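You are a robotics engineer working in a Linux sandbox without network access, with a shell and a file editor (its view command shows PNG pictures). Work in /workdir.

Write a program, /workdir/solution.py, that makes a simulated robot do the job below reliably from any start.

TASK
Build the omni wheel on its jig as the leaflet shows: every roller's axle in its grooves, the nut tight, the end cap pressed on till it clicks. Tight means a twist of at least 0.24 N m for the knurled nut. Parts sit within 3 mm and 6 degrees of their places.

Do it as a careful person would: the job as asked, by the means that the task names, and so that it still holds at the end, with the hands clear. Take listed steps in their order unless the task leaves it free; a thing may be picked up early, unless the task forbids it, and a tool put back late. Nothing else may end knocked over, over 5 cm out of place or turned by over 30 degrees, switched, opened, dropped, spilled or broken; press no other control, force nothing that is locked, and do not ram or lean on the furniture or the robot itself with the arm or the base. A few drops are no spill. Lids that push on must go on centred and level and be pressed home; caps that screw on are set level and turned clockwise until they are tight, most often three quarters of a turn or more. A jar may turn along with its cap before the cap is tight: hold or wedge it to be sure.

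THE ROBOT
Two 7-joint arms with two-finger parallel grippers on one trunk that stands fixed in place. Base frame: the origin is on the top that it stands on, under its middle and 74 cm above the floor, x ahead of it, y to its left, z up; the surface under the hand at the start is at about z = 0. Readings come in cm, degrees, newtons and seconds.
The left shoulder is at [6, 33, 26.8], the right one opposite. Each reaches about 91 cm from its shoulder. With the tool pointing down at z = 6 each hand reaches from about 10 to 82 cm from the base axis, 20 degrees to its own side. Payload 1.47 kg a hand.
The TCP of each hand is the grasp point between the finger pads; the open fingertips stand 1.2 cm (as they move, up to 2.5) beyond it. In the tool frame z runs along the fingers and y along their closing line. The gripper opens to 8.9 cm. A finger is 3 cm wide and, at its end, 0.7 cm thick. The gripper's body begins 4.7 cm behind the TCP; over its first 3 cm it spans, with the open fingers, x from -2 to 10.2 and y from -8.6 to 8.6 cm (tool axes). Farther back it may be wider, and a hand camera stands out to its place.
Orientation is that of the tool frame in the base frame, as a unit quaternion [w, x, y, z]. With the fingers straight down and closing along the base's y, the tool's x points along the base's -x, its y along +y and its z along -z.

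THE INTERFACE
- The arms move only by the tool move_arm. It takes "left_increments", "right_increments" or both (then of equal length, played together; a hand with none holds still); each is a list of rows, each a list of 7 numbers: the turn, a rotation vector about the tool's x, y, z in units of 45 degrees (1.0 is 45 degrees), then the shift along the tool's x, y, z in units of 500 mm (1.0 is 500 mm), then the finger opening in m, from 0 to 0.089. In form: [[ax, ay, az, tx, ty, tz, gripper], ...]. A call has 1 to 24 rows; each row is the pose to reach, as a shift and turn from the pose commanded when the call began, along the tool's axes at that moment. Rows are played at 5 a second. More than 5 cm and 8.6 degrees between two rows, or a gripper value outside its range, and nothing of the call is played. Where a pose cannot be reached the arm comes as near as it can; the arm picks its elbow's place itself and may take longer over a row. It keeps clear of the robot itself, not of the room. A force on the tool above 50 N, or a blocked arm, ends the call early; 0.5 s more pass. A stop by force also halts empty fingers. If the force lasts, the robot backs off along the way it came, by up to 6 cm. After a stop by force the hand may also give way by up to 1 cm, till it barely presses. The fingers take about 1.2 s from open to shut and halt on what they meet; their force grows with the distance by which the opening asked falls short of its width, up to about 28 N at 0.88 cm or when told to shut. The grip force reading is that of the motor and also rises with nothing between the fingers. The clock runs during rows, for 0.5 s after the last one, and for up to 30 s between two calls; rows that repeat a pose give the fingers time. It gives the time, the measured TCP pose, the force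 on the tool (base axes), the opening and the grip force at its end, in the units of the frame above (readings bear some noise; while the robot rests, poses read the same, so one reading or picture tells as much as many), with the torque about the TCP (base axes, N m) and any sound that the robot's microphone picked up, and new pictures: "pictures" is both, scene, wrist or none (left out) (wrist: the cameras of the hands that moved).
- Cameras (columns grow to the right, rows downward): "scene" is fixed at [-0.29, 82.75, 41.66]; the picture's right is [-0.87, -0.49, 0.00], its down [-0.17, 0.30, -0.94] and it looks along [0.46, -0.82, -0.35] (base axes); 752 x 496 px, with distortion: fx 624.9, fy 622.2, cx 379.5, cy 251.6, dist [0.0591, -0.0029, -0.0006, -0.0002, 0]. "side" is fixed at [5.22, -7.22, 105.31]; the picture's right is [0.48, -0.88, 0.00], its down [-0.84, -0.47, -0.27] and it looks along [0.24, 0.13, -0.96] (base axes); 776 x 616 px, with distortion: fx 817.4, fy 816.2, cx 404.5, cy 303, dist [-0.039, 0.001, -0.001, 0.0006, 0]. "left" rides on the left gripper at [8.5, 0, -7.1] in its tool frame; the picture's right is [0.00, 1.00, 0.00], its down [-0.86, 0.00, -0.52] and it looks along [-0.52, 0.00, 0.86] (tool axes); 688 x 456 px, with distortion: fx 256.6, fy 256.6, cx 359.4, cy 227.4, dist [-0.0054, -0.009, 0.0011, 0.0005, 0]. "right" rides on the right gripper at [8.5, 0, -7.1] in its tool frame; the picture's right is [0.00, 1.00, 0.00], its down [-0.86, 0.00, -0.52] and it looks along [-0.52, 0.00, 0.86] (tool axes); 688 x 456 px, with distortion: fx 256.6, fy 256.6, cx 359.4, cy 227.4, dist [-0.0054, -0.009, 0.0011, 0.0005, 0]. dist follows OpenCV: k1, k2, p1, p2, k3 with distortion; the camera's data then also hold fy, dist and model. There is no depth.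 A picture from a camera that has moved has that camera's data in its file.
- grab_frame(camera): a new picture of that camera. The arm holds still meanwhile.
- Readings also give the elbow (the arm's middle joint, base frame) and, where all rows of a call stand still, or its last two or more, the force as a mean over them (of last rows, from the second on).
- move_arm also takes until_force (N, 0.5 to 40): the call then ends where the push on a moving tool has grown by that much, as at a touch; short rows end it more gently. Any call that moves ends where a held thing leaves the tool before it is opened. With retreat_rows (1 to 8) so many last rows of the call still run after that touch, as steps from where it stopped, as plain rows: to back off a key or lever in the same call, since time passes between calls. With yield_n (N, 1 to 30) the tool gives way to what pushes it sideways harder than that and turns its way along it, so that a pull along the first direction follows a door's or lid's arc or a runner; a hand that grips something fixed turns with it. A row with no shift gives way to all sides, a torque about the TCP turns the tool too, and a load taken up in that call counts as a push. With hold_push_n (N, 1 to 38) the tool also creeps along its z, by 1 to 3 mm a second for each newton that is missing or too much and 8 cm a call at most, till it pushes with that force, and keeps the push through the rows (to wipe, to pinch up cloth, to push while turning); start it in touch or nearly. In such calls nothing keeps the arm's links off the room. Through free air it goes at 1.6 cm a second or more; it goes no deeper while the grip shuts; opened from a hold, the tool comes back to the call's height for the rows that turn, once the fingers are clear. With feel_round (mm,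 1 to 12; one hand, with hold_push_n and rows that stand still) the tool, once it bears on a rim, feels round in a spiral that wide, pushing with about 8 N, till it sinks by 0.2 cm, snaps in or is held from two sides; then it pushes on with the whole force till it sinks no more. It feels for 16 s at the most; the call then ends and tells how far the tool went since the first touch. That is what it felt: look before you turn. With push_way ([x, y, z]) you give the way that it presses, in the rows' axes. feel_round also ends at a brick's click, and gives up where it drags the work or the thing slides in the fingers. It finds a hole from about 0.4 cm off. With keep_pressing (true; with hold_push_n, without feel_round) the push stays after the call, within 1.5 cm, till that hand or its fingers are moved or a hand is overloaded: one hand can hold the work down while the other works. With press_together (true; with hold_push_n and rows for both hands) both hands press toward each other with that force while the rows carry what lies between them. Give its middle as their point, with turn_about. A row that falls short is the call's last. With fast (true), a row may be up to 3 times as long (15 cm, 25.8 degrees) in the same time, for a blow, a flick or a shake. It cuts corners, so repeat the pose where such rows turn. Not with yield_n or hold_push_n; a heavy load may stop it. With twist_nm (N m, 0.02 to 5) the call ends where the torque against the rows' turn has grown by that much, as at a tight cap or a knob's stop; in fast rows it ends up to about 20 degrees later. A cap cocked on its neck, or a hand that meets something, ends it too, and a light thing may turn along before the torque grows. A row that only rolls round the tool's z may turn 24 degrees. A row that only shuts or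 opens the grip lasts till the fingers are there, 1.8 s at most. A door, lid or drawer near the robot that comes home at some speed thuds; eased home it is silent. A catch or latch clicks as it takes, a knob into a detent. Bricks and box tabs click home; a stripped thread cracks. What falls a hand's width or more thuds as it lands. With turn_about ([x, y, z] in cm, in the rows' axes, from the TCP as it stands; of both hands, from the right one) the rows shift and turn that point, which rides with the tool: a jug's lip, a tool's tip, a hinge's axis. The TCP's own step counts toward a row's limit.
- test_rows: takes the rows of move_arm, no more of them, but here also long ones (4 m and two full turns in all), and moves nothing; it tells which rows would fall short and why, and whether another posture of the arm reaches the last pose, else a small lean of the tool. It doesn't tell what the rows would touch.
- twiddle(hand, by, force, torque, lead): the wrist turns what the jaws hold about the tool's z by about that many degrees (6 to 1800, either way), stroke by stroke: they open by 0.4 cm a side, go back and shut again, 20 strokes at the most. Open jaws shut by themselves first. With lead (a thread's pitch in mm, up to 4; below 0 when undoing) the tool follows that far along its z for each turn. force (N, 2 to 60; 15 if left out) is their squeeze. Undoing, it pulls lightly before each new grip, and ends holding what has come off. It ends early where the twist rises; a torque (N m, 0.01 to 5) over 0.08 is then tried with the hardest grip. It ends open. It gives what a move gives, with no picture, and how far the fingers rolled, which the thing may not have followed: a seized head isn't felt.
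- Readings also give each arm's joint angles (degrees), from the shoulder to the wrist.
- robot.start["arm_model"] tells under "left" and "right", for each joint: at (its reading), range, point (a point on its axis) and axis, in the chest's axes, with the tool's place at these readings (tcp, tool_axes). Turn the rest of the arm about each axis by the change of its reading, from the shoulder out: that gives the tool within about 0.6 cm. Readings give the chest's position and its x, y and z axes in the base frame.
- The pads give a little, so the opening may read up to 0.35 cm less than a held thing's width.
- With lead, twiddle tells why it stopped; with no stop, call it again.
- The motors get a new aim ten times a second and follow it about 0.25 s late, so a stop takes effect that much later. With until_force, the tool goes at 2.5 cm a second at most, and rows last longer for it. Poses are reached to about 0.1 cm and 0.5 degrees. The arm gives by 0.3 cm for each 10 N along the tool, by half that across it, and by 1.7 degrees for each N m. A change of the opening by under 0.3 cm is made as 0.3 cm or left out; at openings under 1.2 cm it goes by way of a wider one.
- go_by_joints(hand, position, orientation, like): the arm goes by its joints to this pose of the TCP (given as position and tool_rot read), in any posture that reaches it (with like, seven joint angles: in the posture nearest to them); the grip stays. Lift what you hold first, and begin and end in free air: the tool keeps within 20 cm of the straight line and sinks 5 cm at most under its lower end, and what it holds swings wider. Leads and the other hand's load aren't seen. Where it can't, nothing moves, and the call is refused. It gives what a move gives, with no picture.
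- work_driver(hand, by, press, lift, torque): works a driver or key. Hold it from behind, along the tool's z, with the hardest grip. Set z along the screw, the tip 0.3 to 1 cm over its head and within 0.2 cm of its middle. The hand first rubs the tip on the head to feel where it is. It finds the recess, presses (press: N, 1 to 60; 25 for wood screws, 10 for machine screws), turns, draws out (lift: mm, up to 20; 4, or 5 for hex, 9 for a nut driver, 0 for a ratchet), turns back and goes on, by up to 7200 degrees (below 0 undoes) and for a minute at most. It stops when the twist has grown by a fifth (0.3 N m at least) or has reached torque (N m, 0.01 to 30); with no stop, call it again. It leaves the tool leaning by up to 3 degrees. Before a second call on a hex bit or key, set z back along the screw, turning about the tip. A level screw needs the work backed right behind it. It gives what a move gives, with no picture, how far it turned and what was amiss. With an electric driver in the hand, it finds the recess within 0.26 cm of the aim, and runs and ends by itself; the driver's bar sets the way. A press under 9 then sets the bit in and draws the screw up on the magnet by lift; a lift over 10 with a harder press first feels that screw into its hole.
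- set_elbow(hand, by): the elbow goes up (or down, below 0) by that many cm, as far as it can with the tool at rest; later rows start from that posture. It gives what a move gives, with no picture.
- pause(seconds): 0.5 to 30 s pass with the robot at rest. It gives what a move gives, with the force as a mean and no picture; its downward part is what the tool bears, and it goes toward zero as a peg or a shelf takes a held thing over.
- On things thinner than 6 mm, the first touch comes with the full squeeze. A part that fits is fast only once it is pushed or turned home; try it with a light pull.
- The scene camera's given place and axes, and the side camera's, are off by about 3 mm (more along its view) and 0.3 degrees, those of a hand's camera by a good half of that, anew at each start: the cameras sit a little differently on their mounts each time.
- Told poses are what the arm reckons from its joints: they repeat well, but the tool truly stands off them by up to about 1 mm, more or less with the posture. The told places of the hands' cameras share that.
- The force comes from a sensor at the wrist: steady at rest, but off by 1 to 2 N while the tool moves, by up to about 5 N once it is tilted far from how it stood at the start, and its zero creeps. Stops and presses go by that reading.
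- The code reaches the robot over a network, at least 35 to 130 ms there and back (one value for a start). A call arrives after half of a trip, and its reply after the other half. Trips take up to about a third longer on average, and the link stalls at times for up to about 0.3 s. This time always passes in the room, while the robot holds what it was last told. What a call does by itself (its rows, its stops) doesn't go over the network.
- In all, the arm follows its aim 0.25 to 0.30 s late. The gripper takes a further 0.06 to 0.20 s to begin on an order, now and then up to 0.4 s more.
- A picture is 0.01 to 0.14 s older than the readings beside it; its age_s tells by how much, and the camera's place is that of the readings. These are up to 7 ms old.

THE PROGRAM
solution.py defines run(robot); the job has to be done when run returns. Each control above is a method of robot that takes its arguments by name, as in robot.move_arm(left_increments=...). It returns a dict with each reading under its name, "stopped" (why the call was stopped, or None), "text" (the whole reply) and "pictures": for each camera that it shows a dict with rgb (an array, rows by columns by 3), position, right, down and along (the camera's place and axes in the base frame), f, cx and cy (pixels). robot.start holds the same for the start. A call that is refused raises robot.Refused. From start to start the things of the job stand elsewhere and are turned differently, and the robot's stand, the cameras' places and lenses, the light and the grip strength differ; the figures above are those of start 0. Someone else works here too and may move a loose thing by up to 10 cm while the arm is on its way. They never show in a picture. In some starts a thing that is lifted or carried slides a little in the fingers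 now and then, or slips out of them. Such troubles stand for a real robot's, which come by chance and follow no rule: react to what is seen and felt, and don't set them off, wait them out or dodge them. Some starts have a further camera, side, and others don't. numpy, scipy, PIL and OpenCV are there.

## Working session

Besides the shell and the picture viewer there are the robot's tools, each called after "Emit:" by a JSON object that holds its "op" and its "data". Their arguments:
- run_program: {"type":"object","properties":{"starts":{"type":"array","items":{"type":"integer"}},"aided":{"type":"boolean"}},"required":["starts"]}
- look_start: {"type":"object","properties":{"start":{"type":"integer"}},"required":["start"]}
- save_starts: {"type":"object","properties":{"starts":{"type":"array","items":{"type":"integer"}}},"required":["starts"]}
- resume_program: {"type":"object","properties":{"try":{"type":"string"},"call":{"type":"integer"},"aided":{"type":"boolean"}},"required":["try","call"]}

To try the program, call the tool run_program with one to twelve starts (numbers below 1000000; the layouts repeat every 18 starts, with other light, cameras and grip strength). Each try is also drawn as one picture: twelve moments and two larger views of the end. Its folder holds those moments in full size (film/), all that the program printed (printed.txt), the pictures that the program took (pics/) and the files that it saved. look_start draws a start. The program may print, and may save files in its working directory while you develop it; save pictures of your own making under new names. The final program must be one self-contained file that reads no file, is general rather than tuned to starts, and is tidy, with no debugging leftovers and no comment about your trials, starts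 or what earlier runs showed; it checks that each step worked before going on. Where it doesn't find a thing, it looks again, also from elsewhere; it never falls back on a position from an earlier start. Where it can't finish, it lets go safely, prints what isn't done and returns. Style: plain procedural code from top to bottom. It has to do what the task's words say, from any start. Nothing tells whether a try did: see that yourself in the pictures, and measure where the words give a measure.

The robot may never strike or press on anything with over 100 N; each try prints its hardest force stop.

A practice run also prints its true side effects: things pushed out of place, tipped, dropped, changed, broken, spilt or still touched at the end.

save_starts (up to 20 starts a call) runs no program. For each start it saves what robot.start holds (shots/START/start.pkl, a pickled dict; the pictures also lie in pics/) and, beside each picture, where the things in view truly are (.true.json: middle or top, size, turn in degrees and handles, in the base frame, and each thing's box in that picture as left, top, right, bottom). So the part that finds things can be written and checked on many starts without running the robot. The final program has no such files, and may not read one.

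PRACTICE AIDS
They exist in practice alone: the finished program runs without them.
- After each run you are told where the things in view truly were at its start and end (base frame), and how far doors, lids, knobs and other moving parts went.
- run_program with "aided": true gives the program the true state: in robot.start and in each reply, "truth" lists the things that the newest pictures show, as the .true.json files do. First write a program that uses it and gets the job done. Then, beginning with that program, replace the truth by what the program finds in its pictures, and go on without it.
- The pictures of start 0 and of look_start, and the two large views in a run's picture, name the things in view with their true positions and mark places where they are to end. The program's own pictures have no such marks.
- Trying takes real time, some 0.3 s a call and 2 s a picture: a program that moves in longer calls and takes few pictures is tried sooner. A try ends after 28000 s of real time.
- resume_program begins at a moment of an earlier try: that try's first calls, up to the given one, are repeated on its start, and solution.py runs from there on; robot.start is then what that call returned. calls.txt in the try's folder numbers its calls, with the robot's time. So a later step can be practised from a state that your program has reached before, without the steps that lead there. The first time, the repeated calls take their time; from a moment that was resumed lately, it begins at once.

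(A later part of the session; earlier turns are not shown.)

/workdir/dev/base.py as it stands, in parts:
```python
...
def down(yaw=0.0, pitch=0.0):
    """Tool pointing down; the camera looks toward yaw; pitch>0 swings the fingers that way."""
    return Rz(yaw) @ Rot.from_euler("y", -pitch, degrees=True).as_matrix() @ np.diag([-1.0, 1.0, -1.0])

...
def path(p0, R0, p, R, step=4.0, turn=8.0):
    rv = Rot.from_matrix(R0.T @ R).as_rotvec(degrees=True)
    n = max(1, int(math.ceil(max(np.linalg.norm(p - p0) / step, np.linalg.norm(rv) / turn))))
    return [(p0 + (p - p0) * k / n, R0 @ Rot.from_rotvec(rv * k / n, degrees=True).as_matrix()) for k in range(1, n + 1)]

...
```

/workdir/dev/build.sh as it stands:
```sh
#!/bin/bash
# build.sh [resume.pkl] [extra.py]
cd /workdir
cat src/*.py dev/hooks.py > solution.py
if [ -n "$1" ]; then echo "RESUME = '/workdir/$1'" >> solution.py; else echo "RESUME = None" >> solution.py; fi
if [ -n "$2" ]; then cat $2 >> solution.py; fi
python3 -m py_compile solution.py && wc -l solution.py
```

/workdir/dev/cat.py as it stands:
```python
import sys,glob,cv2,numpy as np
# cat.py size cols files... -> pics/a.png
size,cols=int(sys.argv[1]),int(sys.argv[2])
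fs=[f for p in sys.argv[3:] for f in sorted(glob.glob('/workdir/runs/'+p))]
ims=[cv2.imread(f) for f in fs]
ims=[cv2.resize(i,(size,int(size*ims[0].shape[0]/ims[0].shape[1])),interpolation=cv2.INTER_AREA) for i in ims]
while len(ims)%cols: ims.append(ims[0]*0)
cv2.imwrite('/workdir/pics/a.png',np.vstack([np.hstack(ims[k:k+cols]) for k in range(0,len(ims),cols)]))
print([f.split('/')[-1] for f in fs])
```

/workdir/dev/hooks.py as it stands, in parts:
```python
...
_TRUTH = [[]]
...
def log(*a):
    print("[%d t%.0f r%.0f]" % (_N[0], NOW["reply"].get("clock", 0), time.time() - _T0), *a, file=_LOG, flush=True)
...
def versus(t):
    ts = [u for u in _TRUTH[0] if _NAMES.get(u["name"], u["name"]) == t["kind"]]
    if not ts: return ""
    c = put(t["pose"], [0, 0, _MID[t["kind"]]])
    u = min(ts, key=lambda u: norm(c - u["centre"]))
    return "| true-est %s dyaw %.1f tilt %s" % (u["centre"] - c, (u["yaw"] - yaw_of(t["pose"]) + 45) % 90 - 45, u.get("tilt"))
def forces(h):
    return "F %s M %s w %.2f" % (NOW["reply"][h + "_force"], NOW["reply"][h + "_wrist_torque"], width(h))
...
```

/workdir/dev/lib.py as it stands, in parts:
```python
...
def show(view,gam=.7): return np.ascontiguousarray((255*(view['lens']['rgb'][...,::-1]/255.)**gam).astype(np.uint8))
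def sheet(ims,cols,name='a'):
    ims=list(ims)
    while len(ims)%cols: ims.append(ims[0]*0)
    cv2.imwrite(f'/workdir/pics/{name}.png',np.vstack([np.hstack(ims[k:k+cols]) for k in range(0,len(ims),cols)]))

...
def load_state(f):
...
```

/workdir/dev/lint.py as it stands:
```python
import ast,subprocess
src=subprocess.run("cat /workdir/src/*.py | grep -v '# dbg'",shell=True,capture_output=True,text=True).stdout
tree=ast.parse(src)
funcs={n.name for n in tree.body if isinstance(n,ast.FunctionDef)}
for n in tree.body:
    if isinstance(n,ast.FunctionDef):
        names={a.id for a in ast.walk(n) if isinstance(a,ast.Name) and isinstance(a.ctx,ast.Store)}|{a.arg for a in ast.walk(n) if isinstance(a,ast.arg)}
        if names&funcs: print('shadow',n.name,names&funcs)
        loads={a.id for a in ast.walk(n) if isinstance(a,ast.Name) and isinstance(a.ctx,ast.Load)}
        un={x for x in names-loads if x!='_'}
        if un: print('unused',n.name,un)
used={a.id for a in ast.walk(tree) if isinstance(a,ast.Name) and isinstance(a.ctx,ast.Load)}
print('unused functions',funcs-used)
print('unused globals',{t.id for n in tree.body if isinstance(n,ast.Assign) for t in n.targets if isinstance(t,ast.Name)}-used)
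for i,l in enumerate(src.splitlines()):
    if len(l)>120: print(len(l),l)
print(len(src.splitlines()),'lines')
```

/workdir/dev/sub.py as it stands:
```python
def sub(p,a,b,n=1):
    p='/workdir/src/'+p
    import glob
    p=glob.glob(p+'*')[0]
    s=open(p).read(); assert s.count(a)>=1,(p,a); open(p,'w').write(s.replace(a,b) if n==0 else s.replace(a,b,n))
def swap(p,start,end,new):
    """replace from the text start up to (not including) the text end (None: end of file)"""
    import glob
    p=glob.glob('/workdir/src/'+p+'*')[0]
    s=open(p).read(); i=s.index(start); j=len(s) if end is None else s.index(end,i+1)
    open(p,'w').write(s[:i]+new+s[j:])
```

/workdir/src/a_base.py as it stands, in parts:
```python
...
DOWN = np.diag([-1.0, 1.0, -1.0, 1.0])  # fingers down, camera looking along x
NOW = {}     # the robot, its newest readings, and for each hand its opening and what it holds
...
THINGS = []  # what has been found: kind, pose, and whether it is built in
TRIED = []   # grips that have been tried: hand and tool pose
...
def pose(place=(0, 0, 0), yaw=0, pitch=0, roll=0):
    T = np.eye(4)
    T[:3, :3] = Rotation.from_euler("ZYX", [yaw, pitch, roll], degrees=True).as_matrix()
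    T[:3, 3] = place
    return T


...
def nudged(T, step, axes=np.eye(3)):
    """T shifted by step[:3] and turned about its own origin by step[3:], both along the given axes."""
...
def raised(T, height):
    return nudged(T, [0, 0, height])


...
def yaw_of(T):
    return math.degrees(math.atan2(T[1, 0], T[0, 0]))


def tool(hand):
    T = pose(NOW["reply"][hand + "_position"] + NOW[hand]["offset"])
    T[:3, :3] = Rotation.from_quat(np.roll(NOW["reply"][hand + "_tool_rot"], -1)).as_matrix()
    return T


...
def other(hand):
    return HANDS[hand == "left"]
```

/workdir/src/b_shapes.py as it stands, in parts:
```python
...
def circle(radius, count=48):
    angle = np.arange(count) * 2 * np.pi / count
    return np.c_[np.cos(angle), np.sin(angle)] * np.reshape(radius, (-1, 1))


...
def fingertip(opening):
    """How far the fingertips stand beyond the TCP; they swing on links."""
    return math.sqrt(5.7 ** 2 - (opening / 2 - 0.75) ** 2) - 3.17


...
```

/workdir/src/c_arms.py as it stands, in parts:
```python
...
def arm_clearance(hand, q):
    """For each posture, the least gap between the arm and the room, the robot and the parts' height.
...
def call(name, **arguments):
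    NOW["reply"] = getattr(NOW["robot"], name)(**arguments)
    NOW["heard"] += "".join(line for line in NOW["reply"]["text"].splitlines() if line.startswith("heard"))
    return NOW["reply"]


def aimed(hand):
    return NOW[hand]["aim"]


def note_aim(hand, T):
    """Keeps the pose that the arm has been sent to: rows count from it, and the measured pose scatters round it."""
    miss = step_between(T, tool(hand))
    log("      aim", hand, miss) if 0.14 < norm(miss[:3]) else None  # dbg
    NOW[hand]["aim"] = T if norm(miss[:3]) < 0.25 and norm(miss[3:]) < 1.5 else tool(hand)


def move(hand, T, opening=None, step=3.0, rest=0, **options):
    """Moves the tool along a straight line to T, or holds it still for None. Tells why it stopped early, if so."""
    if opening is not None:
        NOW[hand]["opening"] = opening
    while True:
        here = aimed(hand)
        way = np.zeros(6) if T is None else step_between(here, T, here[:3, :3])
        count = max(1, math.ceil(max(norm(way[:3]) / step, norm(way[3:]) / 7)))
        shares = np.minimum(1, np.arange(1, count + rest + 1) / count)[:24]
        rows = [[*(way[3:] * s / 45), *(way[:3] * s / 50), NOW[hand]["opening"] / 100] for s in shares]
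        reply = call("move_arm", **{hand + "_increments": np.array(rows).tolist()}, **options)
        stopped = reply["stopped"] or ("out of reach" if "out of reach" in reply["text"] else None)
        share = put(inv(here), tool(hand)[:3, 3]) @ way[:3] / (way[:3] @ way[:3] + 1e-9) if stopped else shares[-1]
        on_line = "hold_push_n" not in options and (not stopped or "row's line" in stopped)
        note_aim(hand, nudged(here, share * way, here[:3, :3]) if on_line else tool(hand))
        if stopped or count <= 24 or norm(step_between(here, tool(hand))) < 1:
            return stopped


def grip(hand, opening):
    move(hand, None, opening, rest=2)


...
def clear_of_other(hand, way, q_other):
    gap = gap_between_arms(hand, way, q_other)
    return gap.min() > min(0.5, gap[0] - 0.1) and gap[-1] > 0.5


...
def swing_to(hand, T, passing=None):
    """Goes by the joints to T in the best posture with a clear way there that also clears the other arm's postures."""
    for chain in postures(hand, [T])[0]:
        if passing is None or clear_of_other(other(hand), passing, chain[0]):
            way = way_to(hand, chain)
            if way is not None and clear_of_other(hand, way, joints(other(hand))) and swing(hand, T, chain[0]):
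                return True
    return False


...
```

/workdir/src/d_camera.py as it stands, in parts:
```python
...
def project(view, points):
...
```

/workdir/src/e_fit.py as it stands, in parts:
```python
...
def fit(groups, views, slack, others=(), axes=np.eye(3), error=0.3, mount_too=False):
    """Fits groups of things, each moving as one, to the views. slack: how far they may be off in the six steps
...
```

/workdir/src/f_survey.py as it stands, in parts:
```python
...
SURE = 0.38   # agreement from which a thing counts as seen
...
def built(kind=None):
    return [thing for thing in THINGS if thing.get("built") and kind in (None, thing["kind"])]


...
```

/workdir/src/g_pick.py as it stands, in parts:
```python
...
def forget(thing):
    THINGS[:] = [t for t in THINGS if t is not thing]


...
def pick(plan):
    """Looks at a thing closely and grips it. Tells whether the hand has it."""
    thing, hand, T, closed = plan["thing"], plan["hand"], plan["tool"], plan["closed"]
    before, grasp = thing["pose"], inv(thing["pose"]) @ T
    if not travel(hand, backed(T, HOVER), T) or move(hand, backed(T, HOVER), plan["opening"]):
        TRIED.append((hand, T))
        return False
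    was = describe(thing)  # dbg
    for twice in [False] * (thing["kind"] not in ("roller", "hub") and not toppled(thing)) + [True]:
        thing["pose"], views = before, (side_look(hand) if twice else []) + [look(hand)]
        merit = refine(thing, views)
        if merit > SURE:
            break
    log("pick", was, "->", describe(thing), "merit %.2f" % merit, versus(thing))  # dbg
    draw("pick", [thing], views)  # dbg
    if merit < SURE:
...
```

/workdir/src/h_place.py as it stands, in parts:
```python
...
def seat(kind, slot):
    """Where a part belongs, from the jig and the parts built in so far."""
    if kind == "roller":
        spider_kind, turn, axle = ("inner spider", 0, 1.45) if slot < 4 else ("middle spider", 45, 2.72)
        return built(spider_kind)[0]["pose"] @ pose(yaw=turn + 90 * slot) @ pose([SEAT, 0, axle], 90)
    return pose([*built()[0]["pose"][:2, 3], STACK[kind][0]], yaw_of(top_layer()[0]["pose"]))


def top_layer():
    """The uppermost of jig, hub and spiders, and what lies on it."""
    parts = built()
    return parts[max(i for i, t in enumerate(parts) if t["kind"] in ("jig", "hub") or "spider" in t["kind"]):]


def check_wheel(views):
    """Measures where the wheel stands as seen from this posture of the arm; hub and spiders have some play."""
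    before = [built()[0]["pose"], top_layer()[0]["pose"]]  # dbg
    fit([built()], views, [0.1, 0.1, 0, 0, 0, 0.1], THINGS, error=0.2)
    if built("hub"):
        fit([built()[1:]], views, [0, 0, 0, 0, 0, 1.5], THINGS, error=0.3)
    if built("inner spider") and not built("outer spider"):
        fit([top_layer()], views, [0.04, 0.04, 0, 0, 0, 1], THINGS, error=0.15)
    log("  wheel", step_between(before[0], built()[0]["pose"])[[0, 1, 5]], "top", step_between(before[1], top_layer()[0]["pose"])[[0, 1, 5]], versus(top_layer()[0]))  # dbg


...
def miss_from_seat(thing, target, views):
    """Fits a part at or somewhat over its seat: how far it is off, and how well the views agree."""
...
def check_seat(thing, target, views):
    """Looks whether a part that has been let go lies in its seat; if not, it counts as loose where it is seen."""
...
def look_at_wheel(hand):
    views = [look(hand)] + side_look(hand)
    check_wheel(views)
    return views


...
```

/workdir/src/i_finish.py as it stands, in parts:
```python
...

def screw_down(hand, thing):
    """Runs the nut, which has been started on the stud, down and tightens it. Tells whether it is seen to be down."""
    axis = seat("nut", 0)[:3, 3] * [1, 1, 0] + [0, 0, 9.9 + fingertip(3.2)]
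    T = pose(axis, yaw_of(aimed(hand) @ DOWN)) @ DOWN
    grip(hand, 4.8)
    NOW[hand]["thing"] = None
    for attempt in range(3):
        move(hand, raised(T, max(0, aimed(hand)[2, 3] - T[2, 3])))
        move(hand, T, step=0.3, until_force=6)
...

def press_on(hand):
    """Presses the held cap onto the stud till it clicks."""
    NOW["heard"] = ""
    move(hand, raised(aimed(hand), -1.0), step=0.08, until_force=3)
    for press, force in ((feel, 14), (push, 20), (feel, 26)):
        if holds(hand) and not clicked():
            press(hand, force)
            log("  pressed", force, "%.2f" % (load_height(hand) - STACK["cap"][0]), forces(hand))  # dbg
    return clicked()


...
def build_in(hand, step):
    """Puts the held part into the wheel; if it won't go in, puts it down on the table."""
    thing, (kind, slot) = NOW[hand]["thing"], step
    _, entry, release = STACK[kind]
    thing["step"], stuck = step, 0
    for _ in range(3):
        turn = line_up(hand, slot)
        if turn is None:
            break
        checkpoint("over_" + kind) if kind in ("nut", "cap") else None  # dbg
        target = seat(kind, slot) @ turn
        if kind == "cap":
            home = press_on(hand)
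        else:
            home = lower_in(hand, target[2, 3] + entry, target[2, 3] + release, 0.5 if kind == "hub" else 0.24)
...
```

View /workdir/runs/036_start103/film.png

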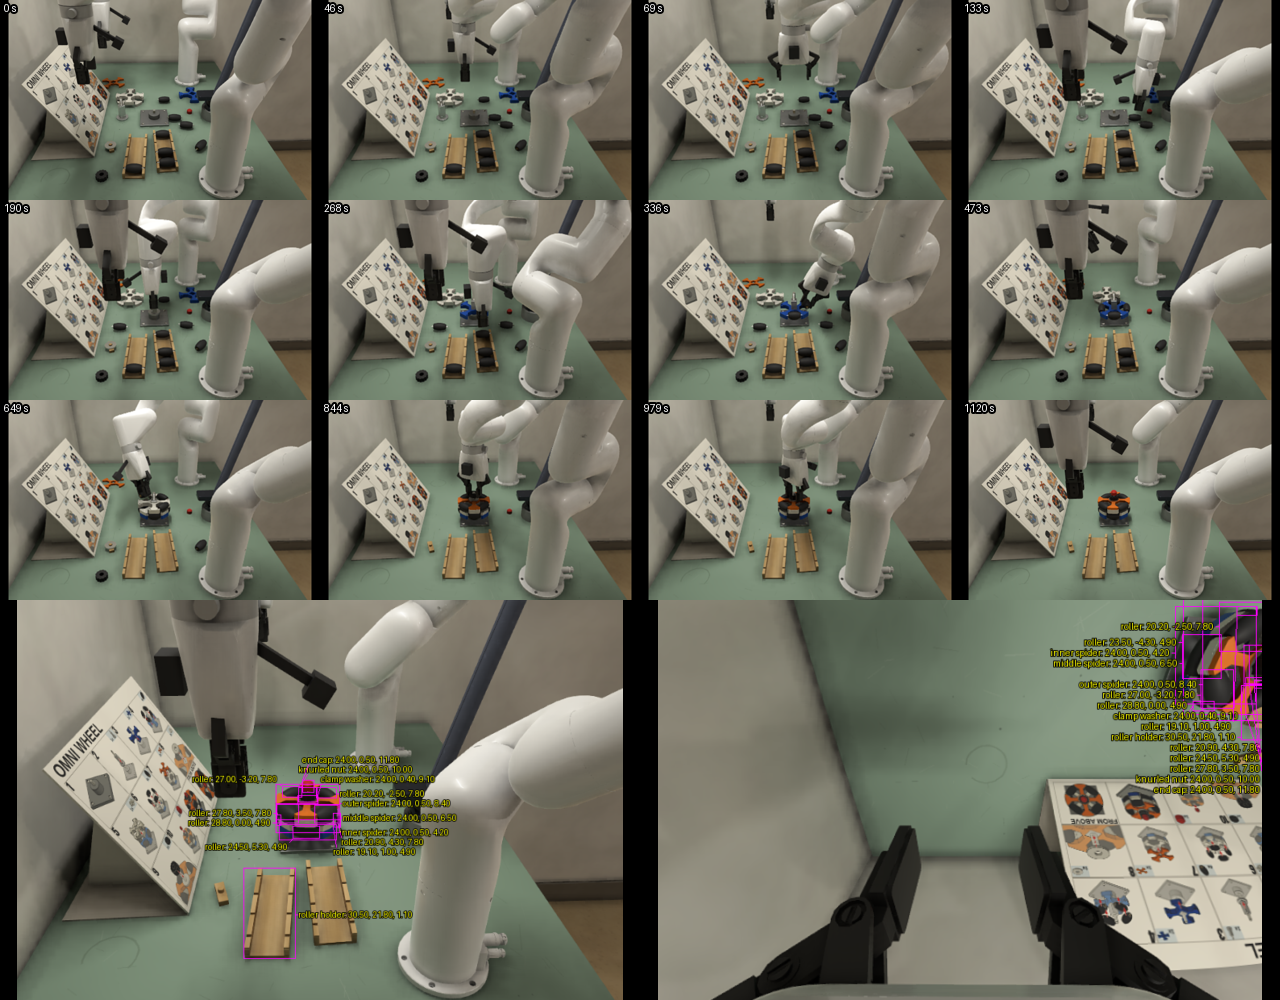

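```bash
cd /workdir && python3 - <<'EOF'
import sys; sys.path.insert(0,'dev')
from sub import *
sub('c_','def move(hand, T, opening=None, step=3.0, rest=0, **options):','def move(hand, T, opening=None, step=3.0, turn=7, rest=0, **options):')
sub('c_','norm(way[3:]) / 7)))','norm(way[3:]) / turn)))')
sub('c_','''        if passing is None or clear_of_other(other(hand), passing, chain[0]):
''','''        if arm_clearance(hand, chain)[0] > 1.5 and (passing is None or clear_of_other(other(hand), passing, chain[0])):
''')
sub('g_','''        TRIED.append((hand, T))
        return False
    was =''','''        TRIED.extend([(hand, T)] * 4)
        return False
    was =''')
sub('h_','fit([built()], views, [0.1, 0.1, 0, 0, 0, 0.1], THINGS, error=0.2)\n    if built("hub"):\n        fit([built()[1:]], views, [0, 0, 0, 0, 0, 1.5], THINGS, error=0.3)\n',
'''for _ in range(1 + bool(built("washer"))):  # turning the nut takes the wheel along
        fit([built()], views, [0.1, 0.1, 0, 0, 0, 0], THINGS, error=0.2)
        if built("hub"):
            fit([built()[1:]], views, [0, 0, 0, 0, 0, 1.5], THINGS, error=0.3)
''')
swap('i_','def screw_down(','def press_on(','''def at_nut(hand):
    return pose([*seat("nut", 0)[:2, 3], 9.9 + fingertip(3.2)], yaw_of(aimed(hand) @ DOWN)) @ DOWN


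def onto_nut(hand):
    T = at_nut(hand)
    move(hand, raised(T, max(0, aimed(hand)[2, 3] - T[2, 3])))
    move(hand, T, step=0.3, until_force=6)


def off_nut(hand):
    """Lets go of the nut and gives views of the wheel."""
    grip(hand, 4.8)
    move(hand, raised(at_nut(hand), 5))
    return look_at_wheel(hand)


def square_up(hand, views):
    """Tightening takes up the hub's play on the jig. Turns the whole wheel back, too lightly to loosen the nut."""
    for _ in range(2):
        askew = (yaw_of(top_layer()[0]["pose"]) - yaw_of(built()[0]["pose"]) + 45) % 90 - 45
        log("  askew %.1f" % askew, versus(top_layer()[0]))  # dbg
        if askew > -1.5:
            break
        onto_nut(hand)
        grip(hand, 3.1)
        stopped = move(hand, nudged(aimed(hand), [0, 0, 0, 0, 0, min(6, -askew)]), turn=0.4, twist_nm=0.08)
        log("  turned back", stopped, forces(hand), NOW["reply"][hand + "_gripper_force"])  # dbg
        views = off_nut(hand)
        if stopped:
            break
    return views


def screw_down(hand, thing):
    """Runs the nut, which has been started on the stud, down and tightens it. Tells whether it is seen to be down."""
    grip(hand, 4.8)
    NOW[hand]["thing"] = None
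    for attempt in range(3):
        onto_nut(hand)
        for turn in [-360] * (attempt > 0) + [900] * 5:
            stopped = call("twiddle", hand=hand, by=turn, force=15, torque=0.35 if turn > 0 else 0.8,
                           lead=math.copysign(1.5, turn))["stopped"]
            note_aim(hand, tool(hand))
            log("  twiddled", turn, stopped, forces(hand))  # dbg
            if stopped and turn > 0:
                break
        views = off_nut(hand)
        miss, merit = miss_from_seat(thing, seat("nut", 0), views)
        log("  nut", miss, "merit %.2f" % merit, versus(thing))  # dbg
        log("  truth", [(u["name"], u["yaw"]) for u in _TRUTH[0] if u["name"] in ("knurled nut", "drive hub")])  # dbg
        if merit < SURE or norm(miss[:2]) > 0.5:
            forget(thing)
            return False
        if "rose to the torque" in str(stopped) and miss[2] < 0.27:
            views = square_up(hand, views)
            log("  truth", [(u["name"], u["yaw"]) for u in _TRUTH[0] if u["name"] in ("knurled nut", "drive hub")])  # dbg
            return check_seat(thing, seat("nut", 0), views)
    raise RuntimeError("the nut is on the stud but doesn't run down tight")


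''')
EOF
python3 dev/lint.py; dev/build.sh
```

```text
unused functions {'run'}
unused globals set()
1665 lines
1798 solution.py
```

Emit:
{"op": "run_program", "data": {"starts": [120,122,128,133], "aided": true}}

```text
start 120: the program ran to its end; ended at 1217 s after 596 calls; force stops 0; side effects: none; picture: runs/037_start120/film.png
truly, at the start (base frame, cm): drive hub middle [40.7, 8.3, 4.5], turned -174.0 degrees; inner spider middle [20.0, -20.6, 0.8], turned -17.0 degrees; middle spider middle [40.3, -9.8, 1.5], turned -91.0 degrees; outer spider middle [44.0, -31.6, 0.5], turned 163.0 degrees; clamp washer middle [44.3, 28.6, 1.2], turned -77.0 degrees; roller middle [24.5, 32.9, 2.0], turned -90.0 degrees; roller middle [24.5, 28.3, 2.0], turned -90.0 degrees; roller middle [9.6, 2.7, 1.4], turned 101.0 degrees; roller middle [23.4, 16.2, 1.7], turned 177.0 degrees; roller middle [33.5, 33.6, 2.0], turned -94.0 degrees; roller middle [31.6, 13.2, 1.4], turned -44.0 degrees; roller middle [19.9, 7.9, 1.4], turned 4.0 degrees; roller middle [26.3, -5.0, 1.4], turned 10.0 degrees; knurled nut middle [12.5, 10.6, 0.7], turned -125.0 degrees; end cap middle [40.1, 0.4, 0.8], turned 145.0 degrees; roller holder middle [33.0, 26.7, 1.1], turned -94.0 degrees
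truly, at the end (base frame, cm): drive hub middle [29.0, 5.5, 7.3], turned -178.0 degrees; inner spider middle [29.0, 5.5, 4.2], turned 0.0 degrees; middle spider middle [29.0, 5.5, 6.5], turned -90.0 degrees; outer spider middle [29.0, 5.5, 8.4], turned -90.0 degrees; clamp washer middle [29.1, 5.5, 9.1], turned -89.0 degrees; roller middle [25.7, 9.0, 7.8], turned -45.0 degrees; roller middle [32.5, 8.9, 7.8], turned -135.0 degrees; roller middle [32.5, 2.1, 7.8], turned -45.0 degrees; roller middle [29.1, 0.7, 4.9], turned 90.0 degrees; roller middle [25.6, 2.1, 7.8], turned -135.0 degrees; roller middle [24.2, 5.5, 4.9], turned 0.0 degrees; roller middle [33.9, 5.6, 4.9], turned 0.0 degrees; roller middle [29.0, 10.4, 4.9], turned 90.0 degrees; knurled nut middle [29.0, 5.5, 10.0], turned -142.0 degrees; end cap middle [29.0, 5.5, 11.8], turned 145.0 degrees; roller holder middle [33.0, 26.7, 1.1], turned -94.0 degrees
The wheel is built.

start 122: the program ran to its end; ended at 1187 s after 575 calls; force stops 0; side effects: none; picture: runs/037_start122/film.png
truly, at the start (base frame, cm): drive hub middle [44.6, 9.2, 4.5], turned -99.0 degrees; inner spider middle [15.1, -9.8, 0.8], turned -54.0 degrees; middle spider middle [39.8, -12.9, 1.5], turned -90.0 degrees; outer spider middle [22.5, -34.6, 0.5], turned -39.0 degrees; clamp washer middle [44.3, 26.2, 1.2], turned -107.0 degrees; roller middle [24.4, 37.3, 2.0], turned -96.0 degrees; roller middle [24.0, 32.7, 2.0], turned -96.0 degrees; roller middle [38.6, 9.4, 1.4], turned -7.0 degrees; roller middle [23.1, 23.6, 2.0], turned -96.0 degrees; roller middle [20.7, 10.8, 1.4], turned 31.0 degrees; roller middle [13.7, 18.9, 1.4], turned -103.0 degrees; roller middle [36.0, 19.2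, 1.9], turned 14.0 degrees; roller middle [13.9, 8.0, 1.4], turned 49.0 degrees; knurled nut middle [43.7, 36.9, 0.7], turned -71.0 degrees; end cap middle [42.0, -1.3, 0.8], turned 70.0 degrees; roller holder middle [34.5, 27.2, 1.1], turned -80.0 degrees
truly, at the end (base frame, cm): drive hub middle [29.0, 5.5, 7.3], turned -89.0 degrees; inner spider middle [29.0, 5.5, 4.2], turned 0.0 degrees; middle spider middle [29.0, 5.5, 6.5], turned -90.0 degrees; outer spider middle [29.0, 5.5, 8.4], turned 180.0 degrees; clamp washer middle [29.0, 5.6, 9.1], turned -107.0 degrees; roller middle [25.6, 2.1, 7.8], turned -135.0 degrees; roller middle [25.6, 9.0, 7.8], turned -45.0 degrees; roller middle [32.5, 8.8, 7.8], turned 45.0 degrees; roller middle [29.0, 0.6, 4.9], turned -90.0 degrees; roller middle [29.1, 10.3, 4.9], turned -90.0 degrees; roller middle [33.9, 5.4, 4.9], turned -180.0 degrees; roller middle [32.4, 2.0, 7.8], turned -45.0 degrees; roller middle [24.2, 5.5, 4.9], turned 180.0 degrees; knurled nut middle [29.0, 5.5, 10.0], turned -155.0 degrees; end cap middle [29.0, 5.5, 11.8], turned 69.0 degrees; roller holder middle [34.5, 27.2, 1.1], turned -80.0 degrees
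The wheel is built.

start 128: the program ran to its end; ended at 1122 s after 535 calls; force stops 0; side effects: none; picture: runs/037_start128/film.png
truly, at the start (base frame, cm): drive hub middle [12.4, 20.0, 4.5], turned -24.0 degrees; inner spider middle [16.0, -11.0, 0.8], turned -34.0 degrees; middle spider middle [40.5, -9.5, 1.5], turned -90.0 degrees; outer spider middle [24.8, -33.1, 0.5], turned -27.0 degrees; clamp washer middle [42.6, 22.9, 1.2], turned -81.0 degrees; roller middle [33.7, 2.5, 2.2], turned 106.0 degrees; roller middle [42.8, 10.9, 1.4], turned -169.0 degrees; roller middle [15.7, 12.5, 1.4], turned 72.0 degrees; roller middle [22.0, 21.7, 2.0], turned -87.0 degrees; roller middle [38.1, 14.1, 1.4], turned 58.0 degrees; roller middle [34.8, 30.3, 2.0], turned -98.0 degrees; roller middle [25.4, 9.8, 2.2], turned 147.0 degrees; roller middle [33.6, 21.2, 2.0], turned -98.0 degrees; knurled nut middle [43.0, 35.2, 0.7], turned -97.0 degrees; end cap middle [39.7, 2.6, 0.8], turned -81.0 degrees; roller holder middle [34.5, 28.0, 1.1], turned -98.0 degrees
truly, at the end (base frame, cm): drive hub middle [29.0, 5.5, 7.3], turned -94.0 degrees; inner spider middle [29.0, 5.5, 4.2], turned -5.0 degrees; middle spider middle [29.0, 5.5, 6.5], turned -95.0 degrees; outer spider middle [29.0, 5.5, 8.4], turned -5.0 degrees; clamp washer middle [29.0, 5.4, 9.1], turned -141.0 degrees; roller middle [24.2, 5.9, 4.9], turned 176.0 degrees; roller middle [28.7, 0.6, 4.9], turned 85.0 degrees; roller middle [33.9, 5.0, 4.9], turned -5.0 degrees; roller middle [25.9, 9.3, 7.8], turned -50.0 degrees; roller middle [29.4, 10.3, 4.9], turned 85.0 degrees; roller middle [32.2, 1.8, 7.8], turned 130.0 degrees; roller middle [25.3, 2.3,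 7.8], turned 40.0 degrees; roller middle [32.8, 8.6, 7.8], turned -140.0 degrees; knurled nut middle [29.0, 5.5, 10.0], turned -167.0 degrees; end cap middle [29.0, 5.5, 11.8], turned -86.0 degrees; roller holder middle [34.5, 28.0, 1.1], turned -98.0 degrees
The wheel is built.

start 133: the program ran to its end; ended at 1122 s after 561 calls; force stops 0; side effects: none; picture: runs/037_start133/film.png
truly, at the start (base frame, cm): drive hub middle [39.7, 2.9, 4.5], turned 81.0 degrees; inner spider middle [18.3, -5.5, 0.8], turned -17.0 degrees; middle spider middle [40.0, -11.9, 1.5], turned -88.0 degrees; outer spider middle [47.0, -28.8, 0.5], turned -63.0 degrees; clamp washer middle [42.8, 26.4, 1.2], turned -101.0 degrees; roller middle [6.8, 15.8, 1.4], turned 111.0 degrees; roller middle [24.9, 29.8, 2.0], turned -91.0 degrees; roller middle [24.8, 25.2, 2.0], turned -91.0 degrees; roller middle [25.1, 12.8, 1.4], turned -91.0 degrees; roller middle [41.1, 13.1, 1.4], turned 82.0 degrees; roller middle [32.5, 12.8, 1.4], turned -101.0 degrees; roller middle [22.3, 10.6, 1.7], turned -93.0 degrees; roller middle [15.0, 6.0, 1.4], turned -158.0 degrees; knurled nut middle [42.2, 34.9, 0.7], turned -63.0 degrees; end cap middle [44.7, -2.6, 0.8], turned -95.0 degrees; washer rest middle [42.8, 26.4, 0.9], turned -101.0 degrees
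truly, at the end (base frame, cm): drive hub middle [29.0, 5.5, 7.3], turned 90.0 degrees; inner spider middle [29.0, 5.5, 4.2], turned 0.0 degrees; middle spider middle [29.0, 5.5, 6.5], turned -90.0 degrees; outer spider middle [29.0, 5.5, 8.4], turned -1.0 degrees; clamp washer middle [28.9, 5.5, 9.1], turned 178.0 degrees; roller middle [25.6, 9.0, 7.8], turned 135.0 degrees; roller middle [25.6, 2.1, 7.8], turned -135.0 degrees; roller middle [33.8, 5.4, 4.9], turned 180.0 degrees; roller middle [32.4, 2.0, 7.8], turned -45.0 degrees; roller middle [24.1, 5.5, 4.9], turned 0.0 degrees; roller middle [29.0, 0.6, 4.9], turned -90.0 degrees; roller middle [32.4, 8.9, 7.8], turned 44.0 degrees; roller middle [29.0, 10.3, 4.9], turned -90.0 degrees; knurled nut middle [29.0, 5.5, 10.0], turned -127.0 degrees; end cap middle [29.0, 5.5, 11.8], turned -92.0 degrees; roller holder middle [34.5, 26.0, 1.1], turned -90.0 degrees
The wheel is built.
```

```bash
cd /workdir && for r in 120 122 128 133; do echo == $r; awk '/twiddled 900 the/ {p=1} p' runs/037_start$r/log.txt | grep -E "askew|turned back|truth| wheel " | cut -c1-230; done;  W=170 python3 dev/ev.py '037_*' | grep -v "heard: snap\|it sank"
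```

```text
== 120
[559 t1146 r1420]   wheel [-0.02 -0.12 -0.  ] top [-0.02 -0.12 -2.19] | true-est [ 0.06  0.01 -0.04] dyaw -0.2 tilt 0
[559 t1146 r1421]   truth [('drive hub', 178.0), ('knurled nut', -145.0)]
[559 t1146 r1421]   askew -3.9 | true-est [ 0.06  0.01 -0.04] dyaw -0.2 tilt 0
[563 t1160 r1432]   turned back None F [-1.0, 0.2, 1.1] M [-0.01, -0.13, -0.05] w 3.16 1.9
[569 t1166 r1442]   wheel [0.01 0.02 0.  ] top [0.01 0.02 3.71] | true-est [ 0.05 -0.01 -0.04] dyaw 0.1 tilt 0
[569 t1166 r1442]   askew -0.2 | true-est [ 0.05 -0.01 -0.04] dyaw 0.1 tilt 0
[569 t1166 r1442]   truth [('drive hub', -178.0), ('knurled nut', -142.0)]
[581 t1189 r1464]   wheel [-0.02 -0.02  0.  ] top [-0.02 -0.02 -0.02] | true-est [ 0.06  0.   -0.04] dyaw 0.1 tilt 0
[584 t1192 r1469]   wheel [ 0.02 -0.01  0.  ] top [ 0.02 -0.01  0.03] | true-est [ 0.04  0.01 -0.04] dyaw 0.1 tilt 0
[595 t1209 r1491]   wheel [-0.03  0.05 -0.  ] top [-0.03  0.05 -0.06] | true-est [ 0.08 -0.03 -0.04] dyaw 0.2 tilt 0
== 122
[538 t1114 r1338]   wheel [-0.07  0.08  0.  ] top [-0.07  0.08 -4.52] | true-est [-0.01  0.02 -0.04] dyaw 0.1 tilt 0
[538 t1114 r1338]   truth [('drive hub', -95.0), ('knurled nut', -161.0)]
[538 t1114 r1338]   askew -6.1 | true-est [-0.01  0.02 -0.04] dyaw 0.1 tilt 0
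[542 t1131 r1355]   turned back None F [-0.3, 0.1, 0.6] M [-0.01, -0.07, -0.02] w 3.15 1.8
[548 t1136 r1363]   wheel [-0.   -0.01  0.  ] top [-0.   -0.01  5.76] | true-est [-0.01  0.03 -0.04] dyaw 0.4 tilt 0
[548 t1136 r1363]   askew -0.4 | true-est [-0.01  0.03 -0.04] dyaw 0.4 tilt 0
[548 t1136 r1363]   truth [('drive hub', -89.0), ('knurled nut', -155.0)]
[560 t1160 r1387]   wheel [-0.01 -0.01  0.  ] top [-0.01 -0.01  0.05] | true-est [-0.    0.05 -0.04] dyaw 0.3 tilt 0
[563 t1164 r1393]   wheel [ 0.02 -0.03  0.  ] top [ 0.02 -0.03 -0.08] | true-est [-0.03  0.07 -0.04] dyaw 0.4 tilt 0
[574 t1180 r1414]   wheel [0.02 0.03 0.  ] top [0.02 0.03 0.07] | true-est [-0.04  0.04 -0.04] dyaw 0.3 tilt 0
== 128
[498 t1048 r1278]   wheel [-0.1 -0.  -0. ] top [-0.1  -0.   -3.68] | true-est [ 0.01  0.01 -0.04] dyaw 0.2 tilt 0
[498 t1048 r1279]   truth [('drive hub', -95.0), ('knurled nut', -168.0)]
[498 t1048 r1279]   askew -6.2 | true-est [ 0.01  0.01 -0.04] dyaw 0.2 tilt 0
[502 t1064 r1294]   turned back stopped in row 15 (left hand): the held thing left the tool; the commanded pose is now the measured one F [1.4, -1.2, -0.1] M [0.14, 0.07, -0.02] w 3.16 2.4
[508 t1069 r1304]   wheel [-0.01 -0.    0.  ] top [-0.01 -0.    0.77] | true-est [ 0.02  0.01 -0.04] dyaw 0.4 tilt 0
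[508 t1069 r1304]   truth [('drive hub', -94.0), ('knurled nut', -167.0)]
[520 t1093 r1327]   wheel [ 0.03 -0.01  0.  ] top [ 0.03 -0.01  0.06] | true-est [-0.    0.03 -0.04] dyaw 0.3 tilt 0
[523 t1097 r1333]   wheel [-0.   -0.01  0.  ] top [-0.   -0.01  0.02] | true-est [-0.    0.04 -0.04] dyaw 0.3 tilt 0
[534 t1114 r1353]   wheel [0.01 0.03 0.  ] top [0.01 0.03 0.05] | true-est [-0.01  0.01 -0.04] dyaw 0.3 tilt 0
== 133
[514 t1026 r1234]   wheel [-0.04 -0.01 -0.  ] top [-0.04 -0.01 -4.1 ] | true-est [ 0.08 -0.04 -0.04] dyaw -0.4 tilt 0
[514 t1026 r1234]   truth [('drive hub', 85.0), ('knurled nut', -133.0)]
[514 t1026 r1234]   askew -5.7 | true-est [ 0.08 -0.04 -0.04] dyaw -0.4 tilt 0
[518 t1040 r1248]   turned back None F [0.3, -0.5, -0.2] M [0.08, 0.05, -0.03] w 3.21 2.5
[524 t1046 r1259]   wheel [0.02 0.01 0.  ] top [0.02 0.01 0.3 ] | true-est [ 0.06 -0.04 -0.04] dyaw -0.7 tilt 0
[524 t1046 r1259]   askew -5.4 | true-est [ 0.06 -0.04 -0.04] dyaw -0.7 tilt 0
[528 t1062 r1279]   turned back None F [0.5, -0.1, -0.3] M [0.03, 0.07, -0.04] w 3.21 2.3
[534 t1067 r1288]   wheel [-0.01  0.02  0.  ] top [-0.01  0.02  4.84] | true-est [ 0.08 -0.06 -0.04] dyaw -0.6 tilt 0
[534 t1067 r1288]   truth [('drive hub', 90.0), ('knurled nut', -127.0)]
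[546 t1094 r1315]   wheel [0.01 0.   0.  ] top [ 0.01  0.   -0.12] | true-est [ 0.07 -0.07 -0.04] dyaw -0.4 tilt 0
[549 t1098 r1322]   wheel [0.01 0.   0.  ] top [ 0.01  0.   -0.03] | true-est [ 0.06 -0.07 -0.04] dyaw -0.4 tilt 0
[560 t1116 r1344]   wheel [-0.03 -0.02  0.  ] top [-0.03 -0.02  0.29] | true-est [ 0.09 -0.05 -0.04] dyaw -0.7 tilt 0
== 037_start120
98 NOTE bad grip
151 travel: detour left [47. -18.1 4.9 139.7 -1.4 60.2 -38.]
569 placed [-0.01 0.01 0.01 0.27 -0.01 8.4] merit 0.72 | true-est [0.03 -0.01 -0.01] dyaw 29.7 tilt 0
   repeats: {'travel:detourleft[]': 4}
== 037_start122
95 pick (44.59 9.02 -0.00 y-10.4 t0.0) -> (44.72 9.10 -0.00 y-9.5 t0.0) merit 0.00 | true-est [-0.42 8.8 -0.03] dyaw 0.5 tilt 0
95 LOST hub (44.72 9.10 -0.00 y-9.5 t0.0)
435 travel: detour left [42.7 10.5 6.1 107.1 1.2 84.4 -88.3]
548 placed [-0.04 0.06 -0.09 1.32 0.07 25.29] merit 0.64 | true-est [-0.06 -0.01 0.09] dyaw 0.1 tilt 0
   repeats: {'travel:detourleft[]': 2}
== 037_start128
95 pick (12.44 20.03 0.00 y-23.4 t0.0) -> (12.23 19.83 -0.00 y-24.0 t0.0) merit 0.00 | true-est [-3.43 -6.53 -0.03] dyaw -4.0 tilt 0
95 LOST hub (12.23 19.83 -0.00 y-24.0 t0.0)
502 move_arm stopped=stopped in row 15 (left hand): the held thing left the tool; the commanded pose is now the measured one
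502 turned back stopped in row 15 (left hand): the held thing left the tool; the commanded pose is now the measured one F [1.4, -1.2, -0.1] M [0.14, 0.07, -0.02] w 3.16 2
508 placed [0.03 0.01 -0.04 -0.23 -0.53 17.79] merit 0.67 | true-est [0.03 -0.01 0.04] dyaw 0.6 tilt 0
   repeats: {}
== 037_start133
416 grip [-0.21 0.02 0.25 0.01 -5.1 -0.89] merit 0.52 10 | true-est [-0.05 -0.21 0.08] dyaw 3.6 tilt 133
534 placed [-0. -0.01 0.07 0.16 -0.06 23.46] merit 0.65 | true-est [0.06 -0.06 -0.07] dyaw 30.0 tilt 0
   repeats: {}
```

```bash
cd /workdir && python3 - <<'EOF'
import sys; sys.path.insert(0,'dev')
from sub import *
sub('i_','''    for _ in range(2):
        askew''','''    for _ in range(3):
        askew''')
sub('i_','grip(hand, 3.1)','grip(hand, 2.8)')
sub('i_','''        stopped = move(hand, nudged(aimed(hand), [0, 0, 0, 0, 0, min(6, -askew)]), turn=0.4, twist_nm=0.08)
        log("  turned back", stopped, forces''','''        move(hand, nudged(aimed(hand), [0, 0, 0, 0, 0, min(6, -askew)]), turn=0.4, twist_nm=0.08)
        log("  turned back", NOW["reply"]["stopped"], forces''')
sub('i_','''        views = off_nut(hand)
        if stopped:
            break
    return views''','''        views = off_nut(hand)
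    return views''')
EOF
W=220 python3 dev/ev.py 037_start120 86 122 | cut -c1-220; python3 dev/cat.py 600 2 '037_start120/d09*_pick*.jpg' '037_start120/d1[01]*_pick*.jpg'
```

```text
== 037_start120
87 plan roller (23.34 16.28 1.75 y85.8 t22.0) cost 88 left (([-0.8, -0.4, 2.1]), ([0., 0., 12.]), 4.35, '')
95 pick (23.34 16.28 1.75 y85.8 t22.0) -> (23.38 16.30 1.72 y85.7 t21.5) merit 0.77 | true-est [0.02 -0.1 -0.02] dyaw 1.3 tilt 22
98 gripped F [1.2, -0.9, 0.3] M [0.13, 0.18, 0.08] w 3.36 28.0 [0.01 -0. -0.01 0.09 -0.32 -0.18]
98 NOTE bad grip
101 plan roller (23.38 16.30 1.72 y85.7 t21.5) cost 113 left (([-0.6, -0.5, 2.4]), ([0., -15., 12.]), 4.35, 'POOR')
108 pick (23.38 16.30 1.72 y85.7 t21.5) -> (23.76 16.26 1.71 y79.2 t20.4) merit 0.73 | true-est [0.04 -0.16 -0.01] dyaw 3.8 tilt 21
111 gripped F [2.2, -1.9, 0.5] M [0.15, 0.21, 0.14] w 2.77 28.8 [0.01 0.06 -0.03 0.14 -0.2 0.05]
111 low way [41. 16. 1.39] 2.8
116 set down [-0.02 0.02 -0. 0.06 0.21 -0.11] F [0.9, -1.4, 0.3] M [0.19, 0.13, 0.01] w 2.77
119 turn in seat left hub 0 cost 2 gap 1.75
119 turn in seat right hub 0 cost 4 gap 1.75
119 plan hub (40.68 8.27 0.00 y9.3 t0.0) cost 6 left (([0. , 0. , 5.3]), ([90., 0., 0.]), 3.77, '')
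   repeats: {}
['d095_pick0.jpg', 'd095_pick1.jpg', 'd108_pick0.jpg', 'd108_pick1.jpg']
```

View /workdir/pics/a.png

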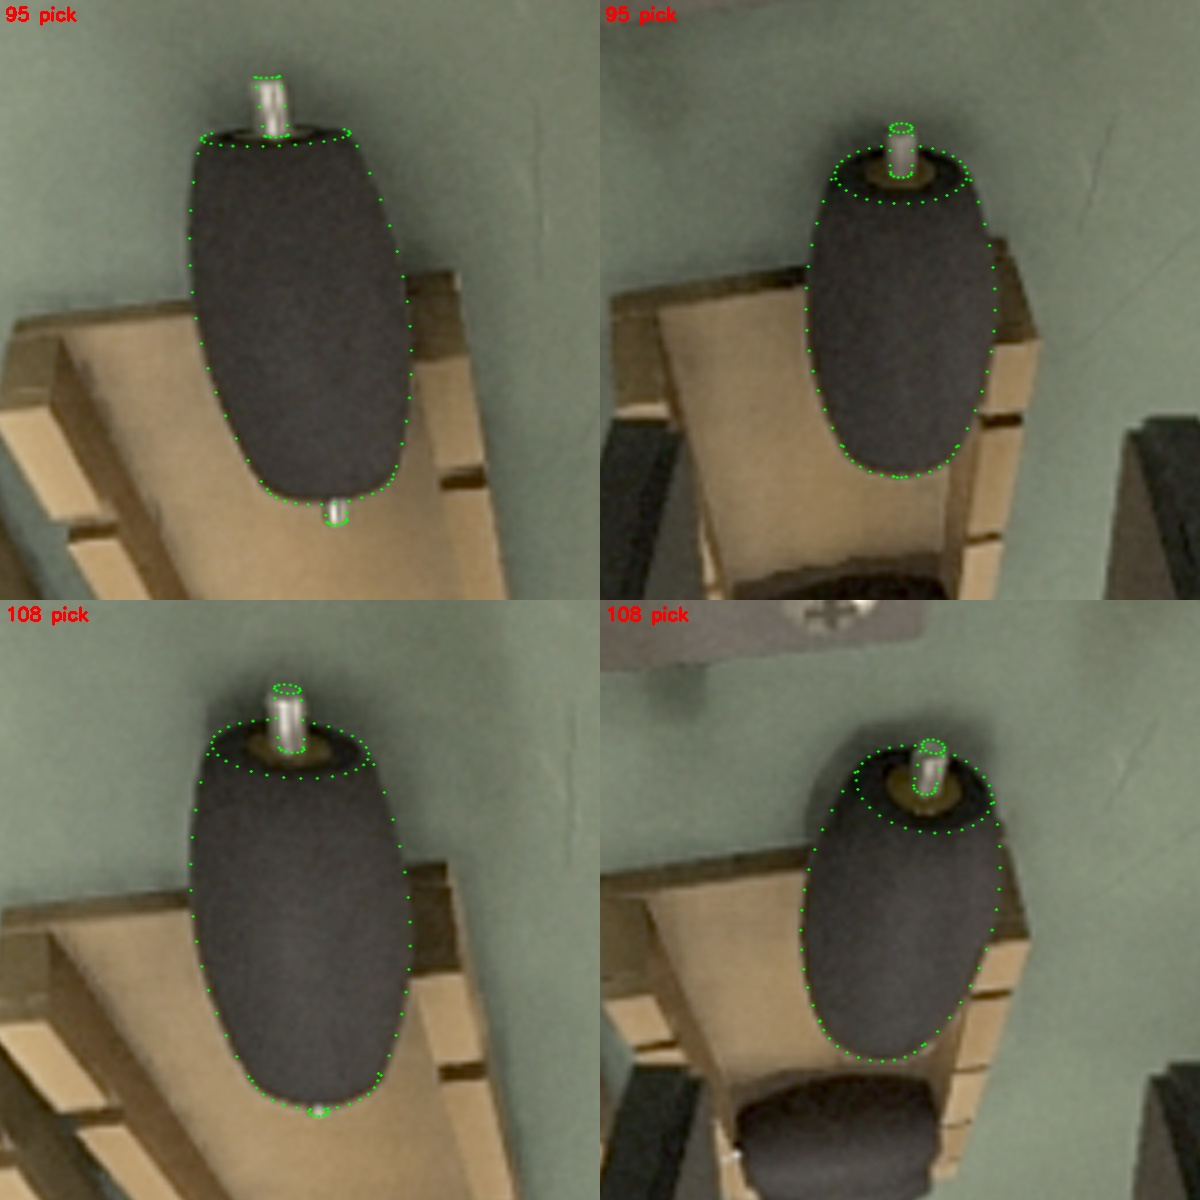

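```bash
cd /workdir && grep -E "plan roller \((4|3|5)\.|detect roller \((4|3|5)\." runs/033_start65/log.txt | cut -c1-200 | head -5; ls runs/033_start65 | grep -E "search.pkl|^c" | tail -12 | tr '\n' ' '; ls runs/033_start64 | grep -E "search.pkl" | tail -6 | tr '\n' ' '; cd dev; cat > t12.py <<'EOF'
from lib import *
import glob
f=sorted(glob.glob('/workdir/runs/033_start65/d*_search.pkl'))[-1]
views,_,truth=load_state(f)
print([ (u['centre'],u['yaw']) for u in truth if u['name']=='roller' and u['centre'][0]<12])
ims=[]
for v in views:
    p=project(v,np.array([[2.,0,2]]))[0]
    if 20<p[0]<660 and 0<p[1]<456:
        im=show(v); 
        A=np.array([[4,0,300-4*p[0]],[0,4,300-4*p[1]]]); im=cv2.warpAffine(im,A,(600,600),flags=cv2.INTER_CUBIC)
        for z in (0,):
            for q in project(v,np.c_[circle(5.5)+[-0.6,0],np.full(48,z)]): cv2.circle(im,tuple(np.round(q*4+A[:,2]).astype(int)),2,(0,0,255),-1)
        ims.append(im)
print(len(ims)); sheet(ims[:4],2)
EOF
python3 t12.py
```

```text
[47 t101 r167] detect roller (5.53 13.69 1.30 y91.3 t-3.4) score 1.55 merit 0.68
[156 t295 r369] detect roller (4.35 2.83 1.48 y116.3 t-16.5) score 1.29 merit 0.46
[190 t368 r442] plan roller (5.53 13.69 1.30 y91.3 t-3.4) cost 21 right (array([ 0. , -0.4,  1.8]), array([ 0.,  0., 12.]), 4.35, '')
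[338 t631 r702] detect roller (4.37 2.45 1.27 y115.0 t-0.1) score 1.27 merit 0.49
[338 t631 r702] detect roller (4.37 2.45 1.25 y114.6 t0.7) score 1.15 merit 0.49
c434.pkl c462.pkl c477.pkl c491.pkl c505.pkl calls.txt d156_search.pkl d184_search.pkl d338_search.pkl d477_search.pkl d491_search.pkl d505_search.pkl d840_search.pkl d854_search.pkl d868_search.pkl d882_search.pkl d896_search.pkl d910_search.pkl [([4.4, 2.4, 1.4], -147.0)]
6
```

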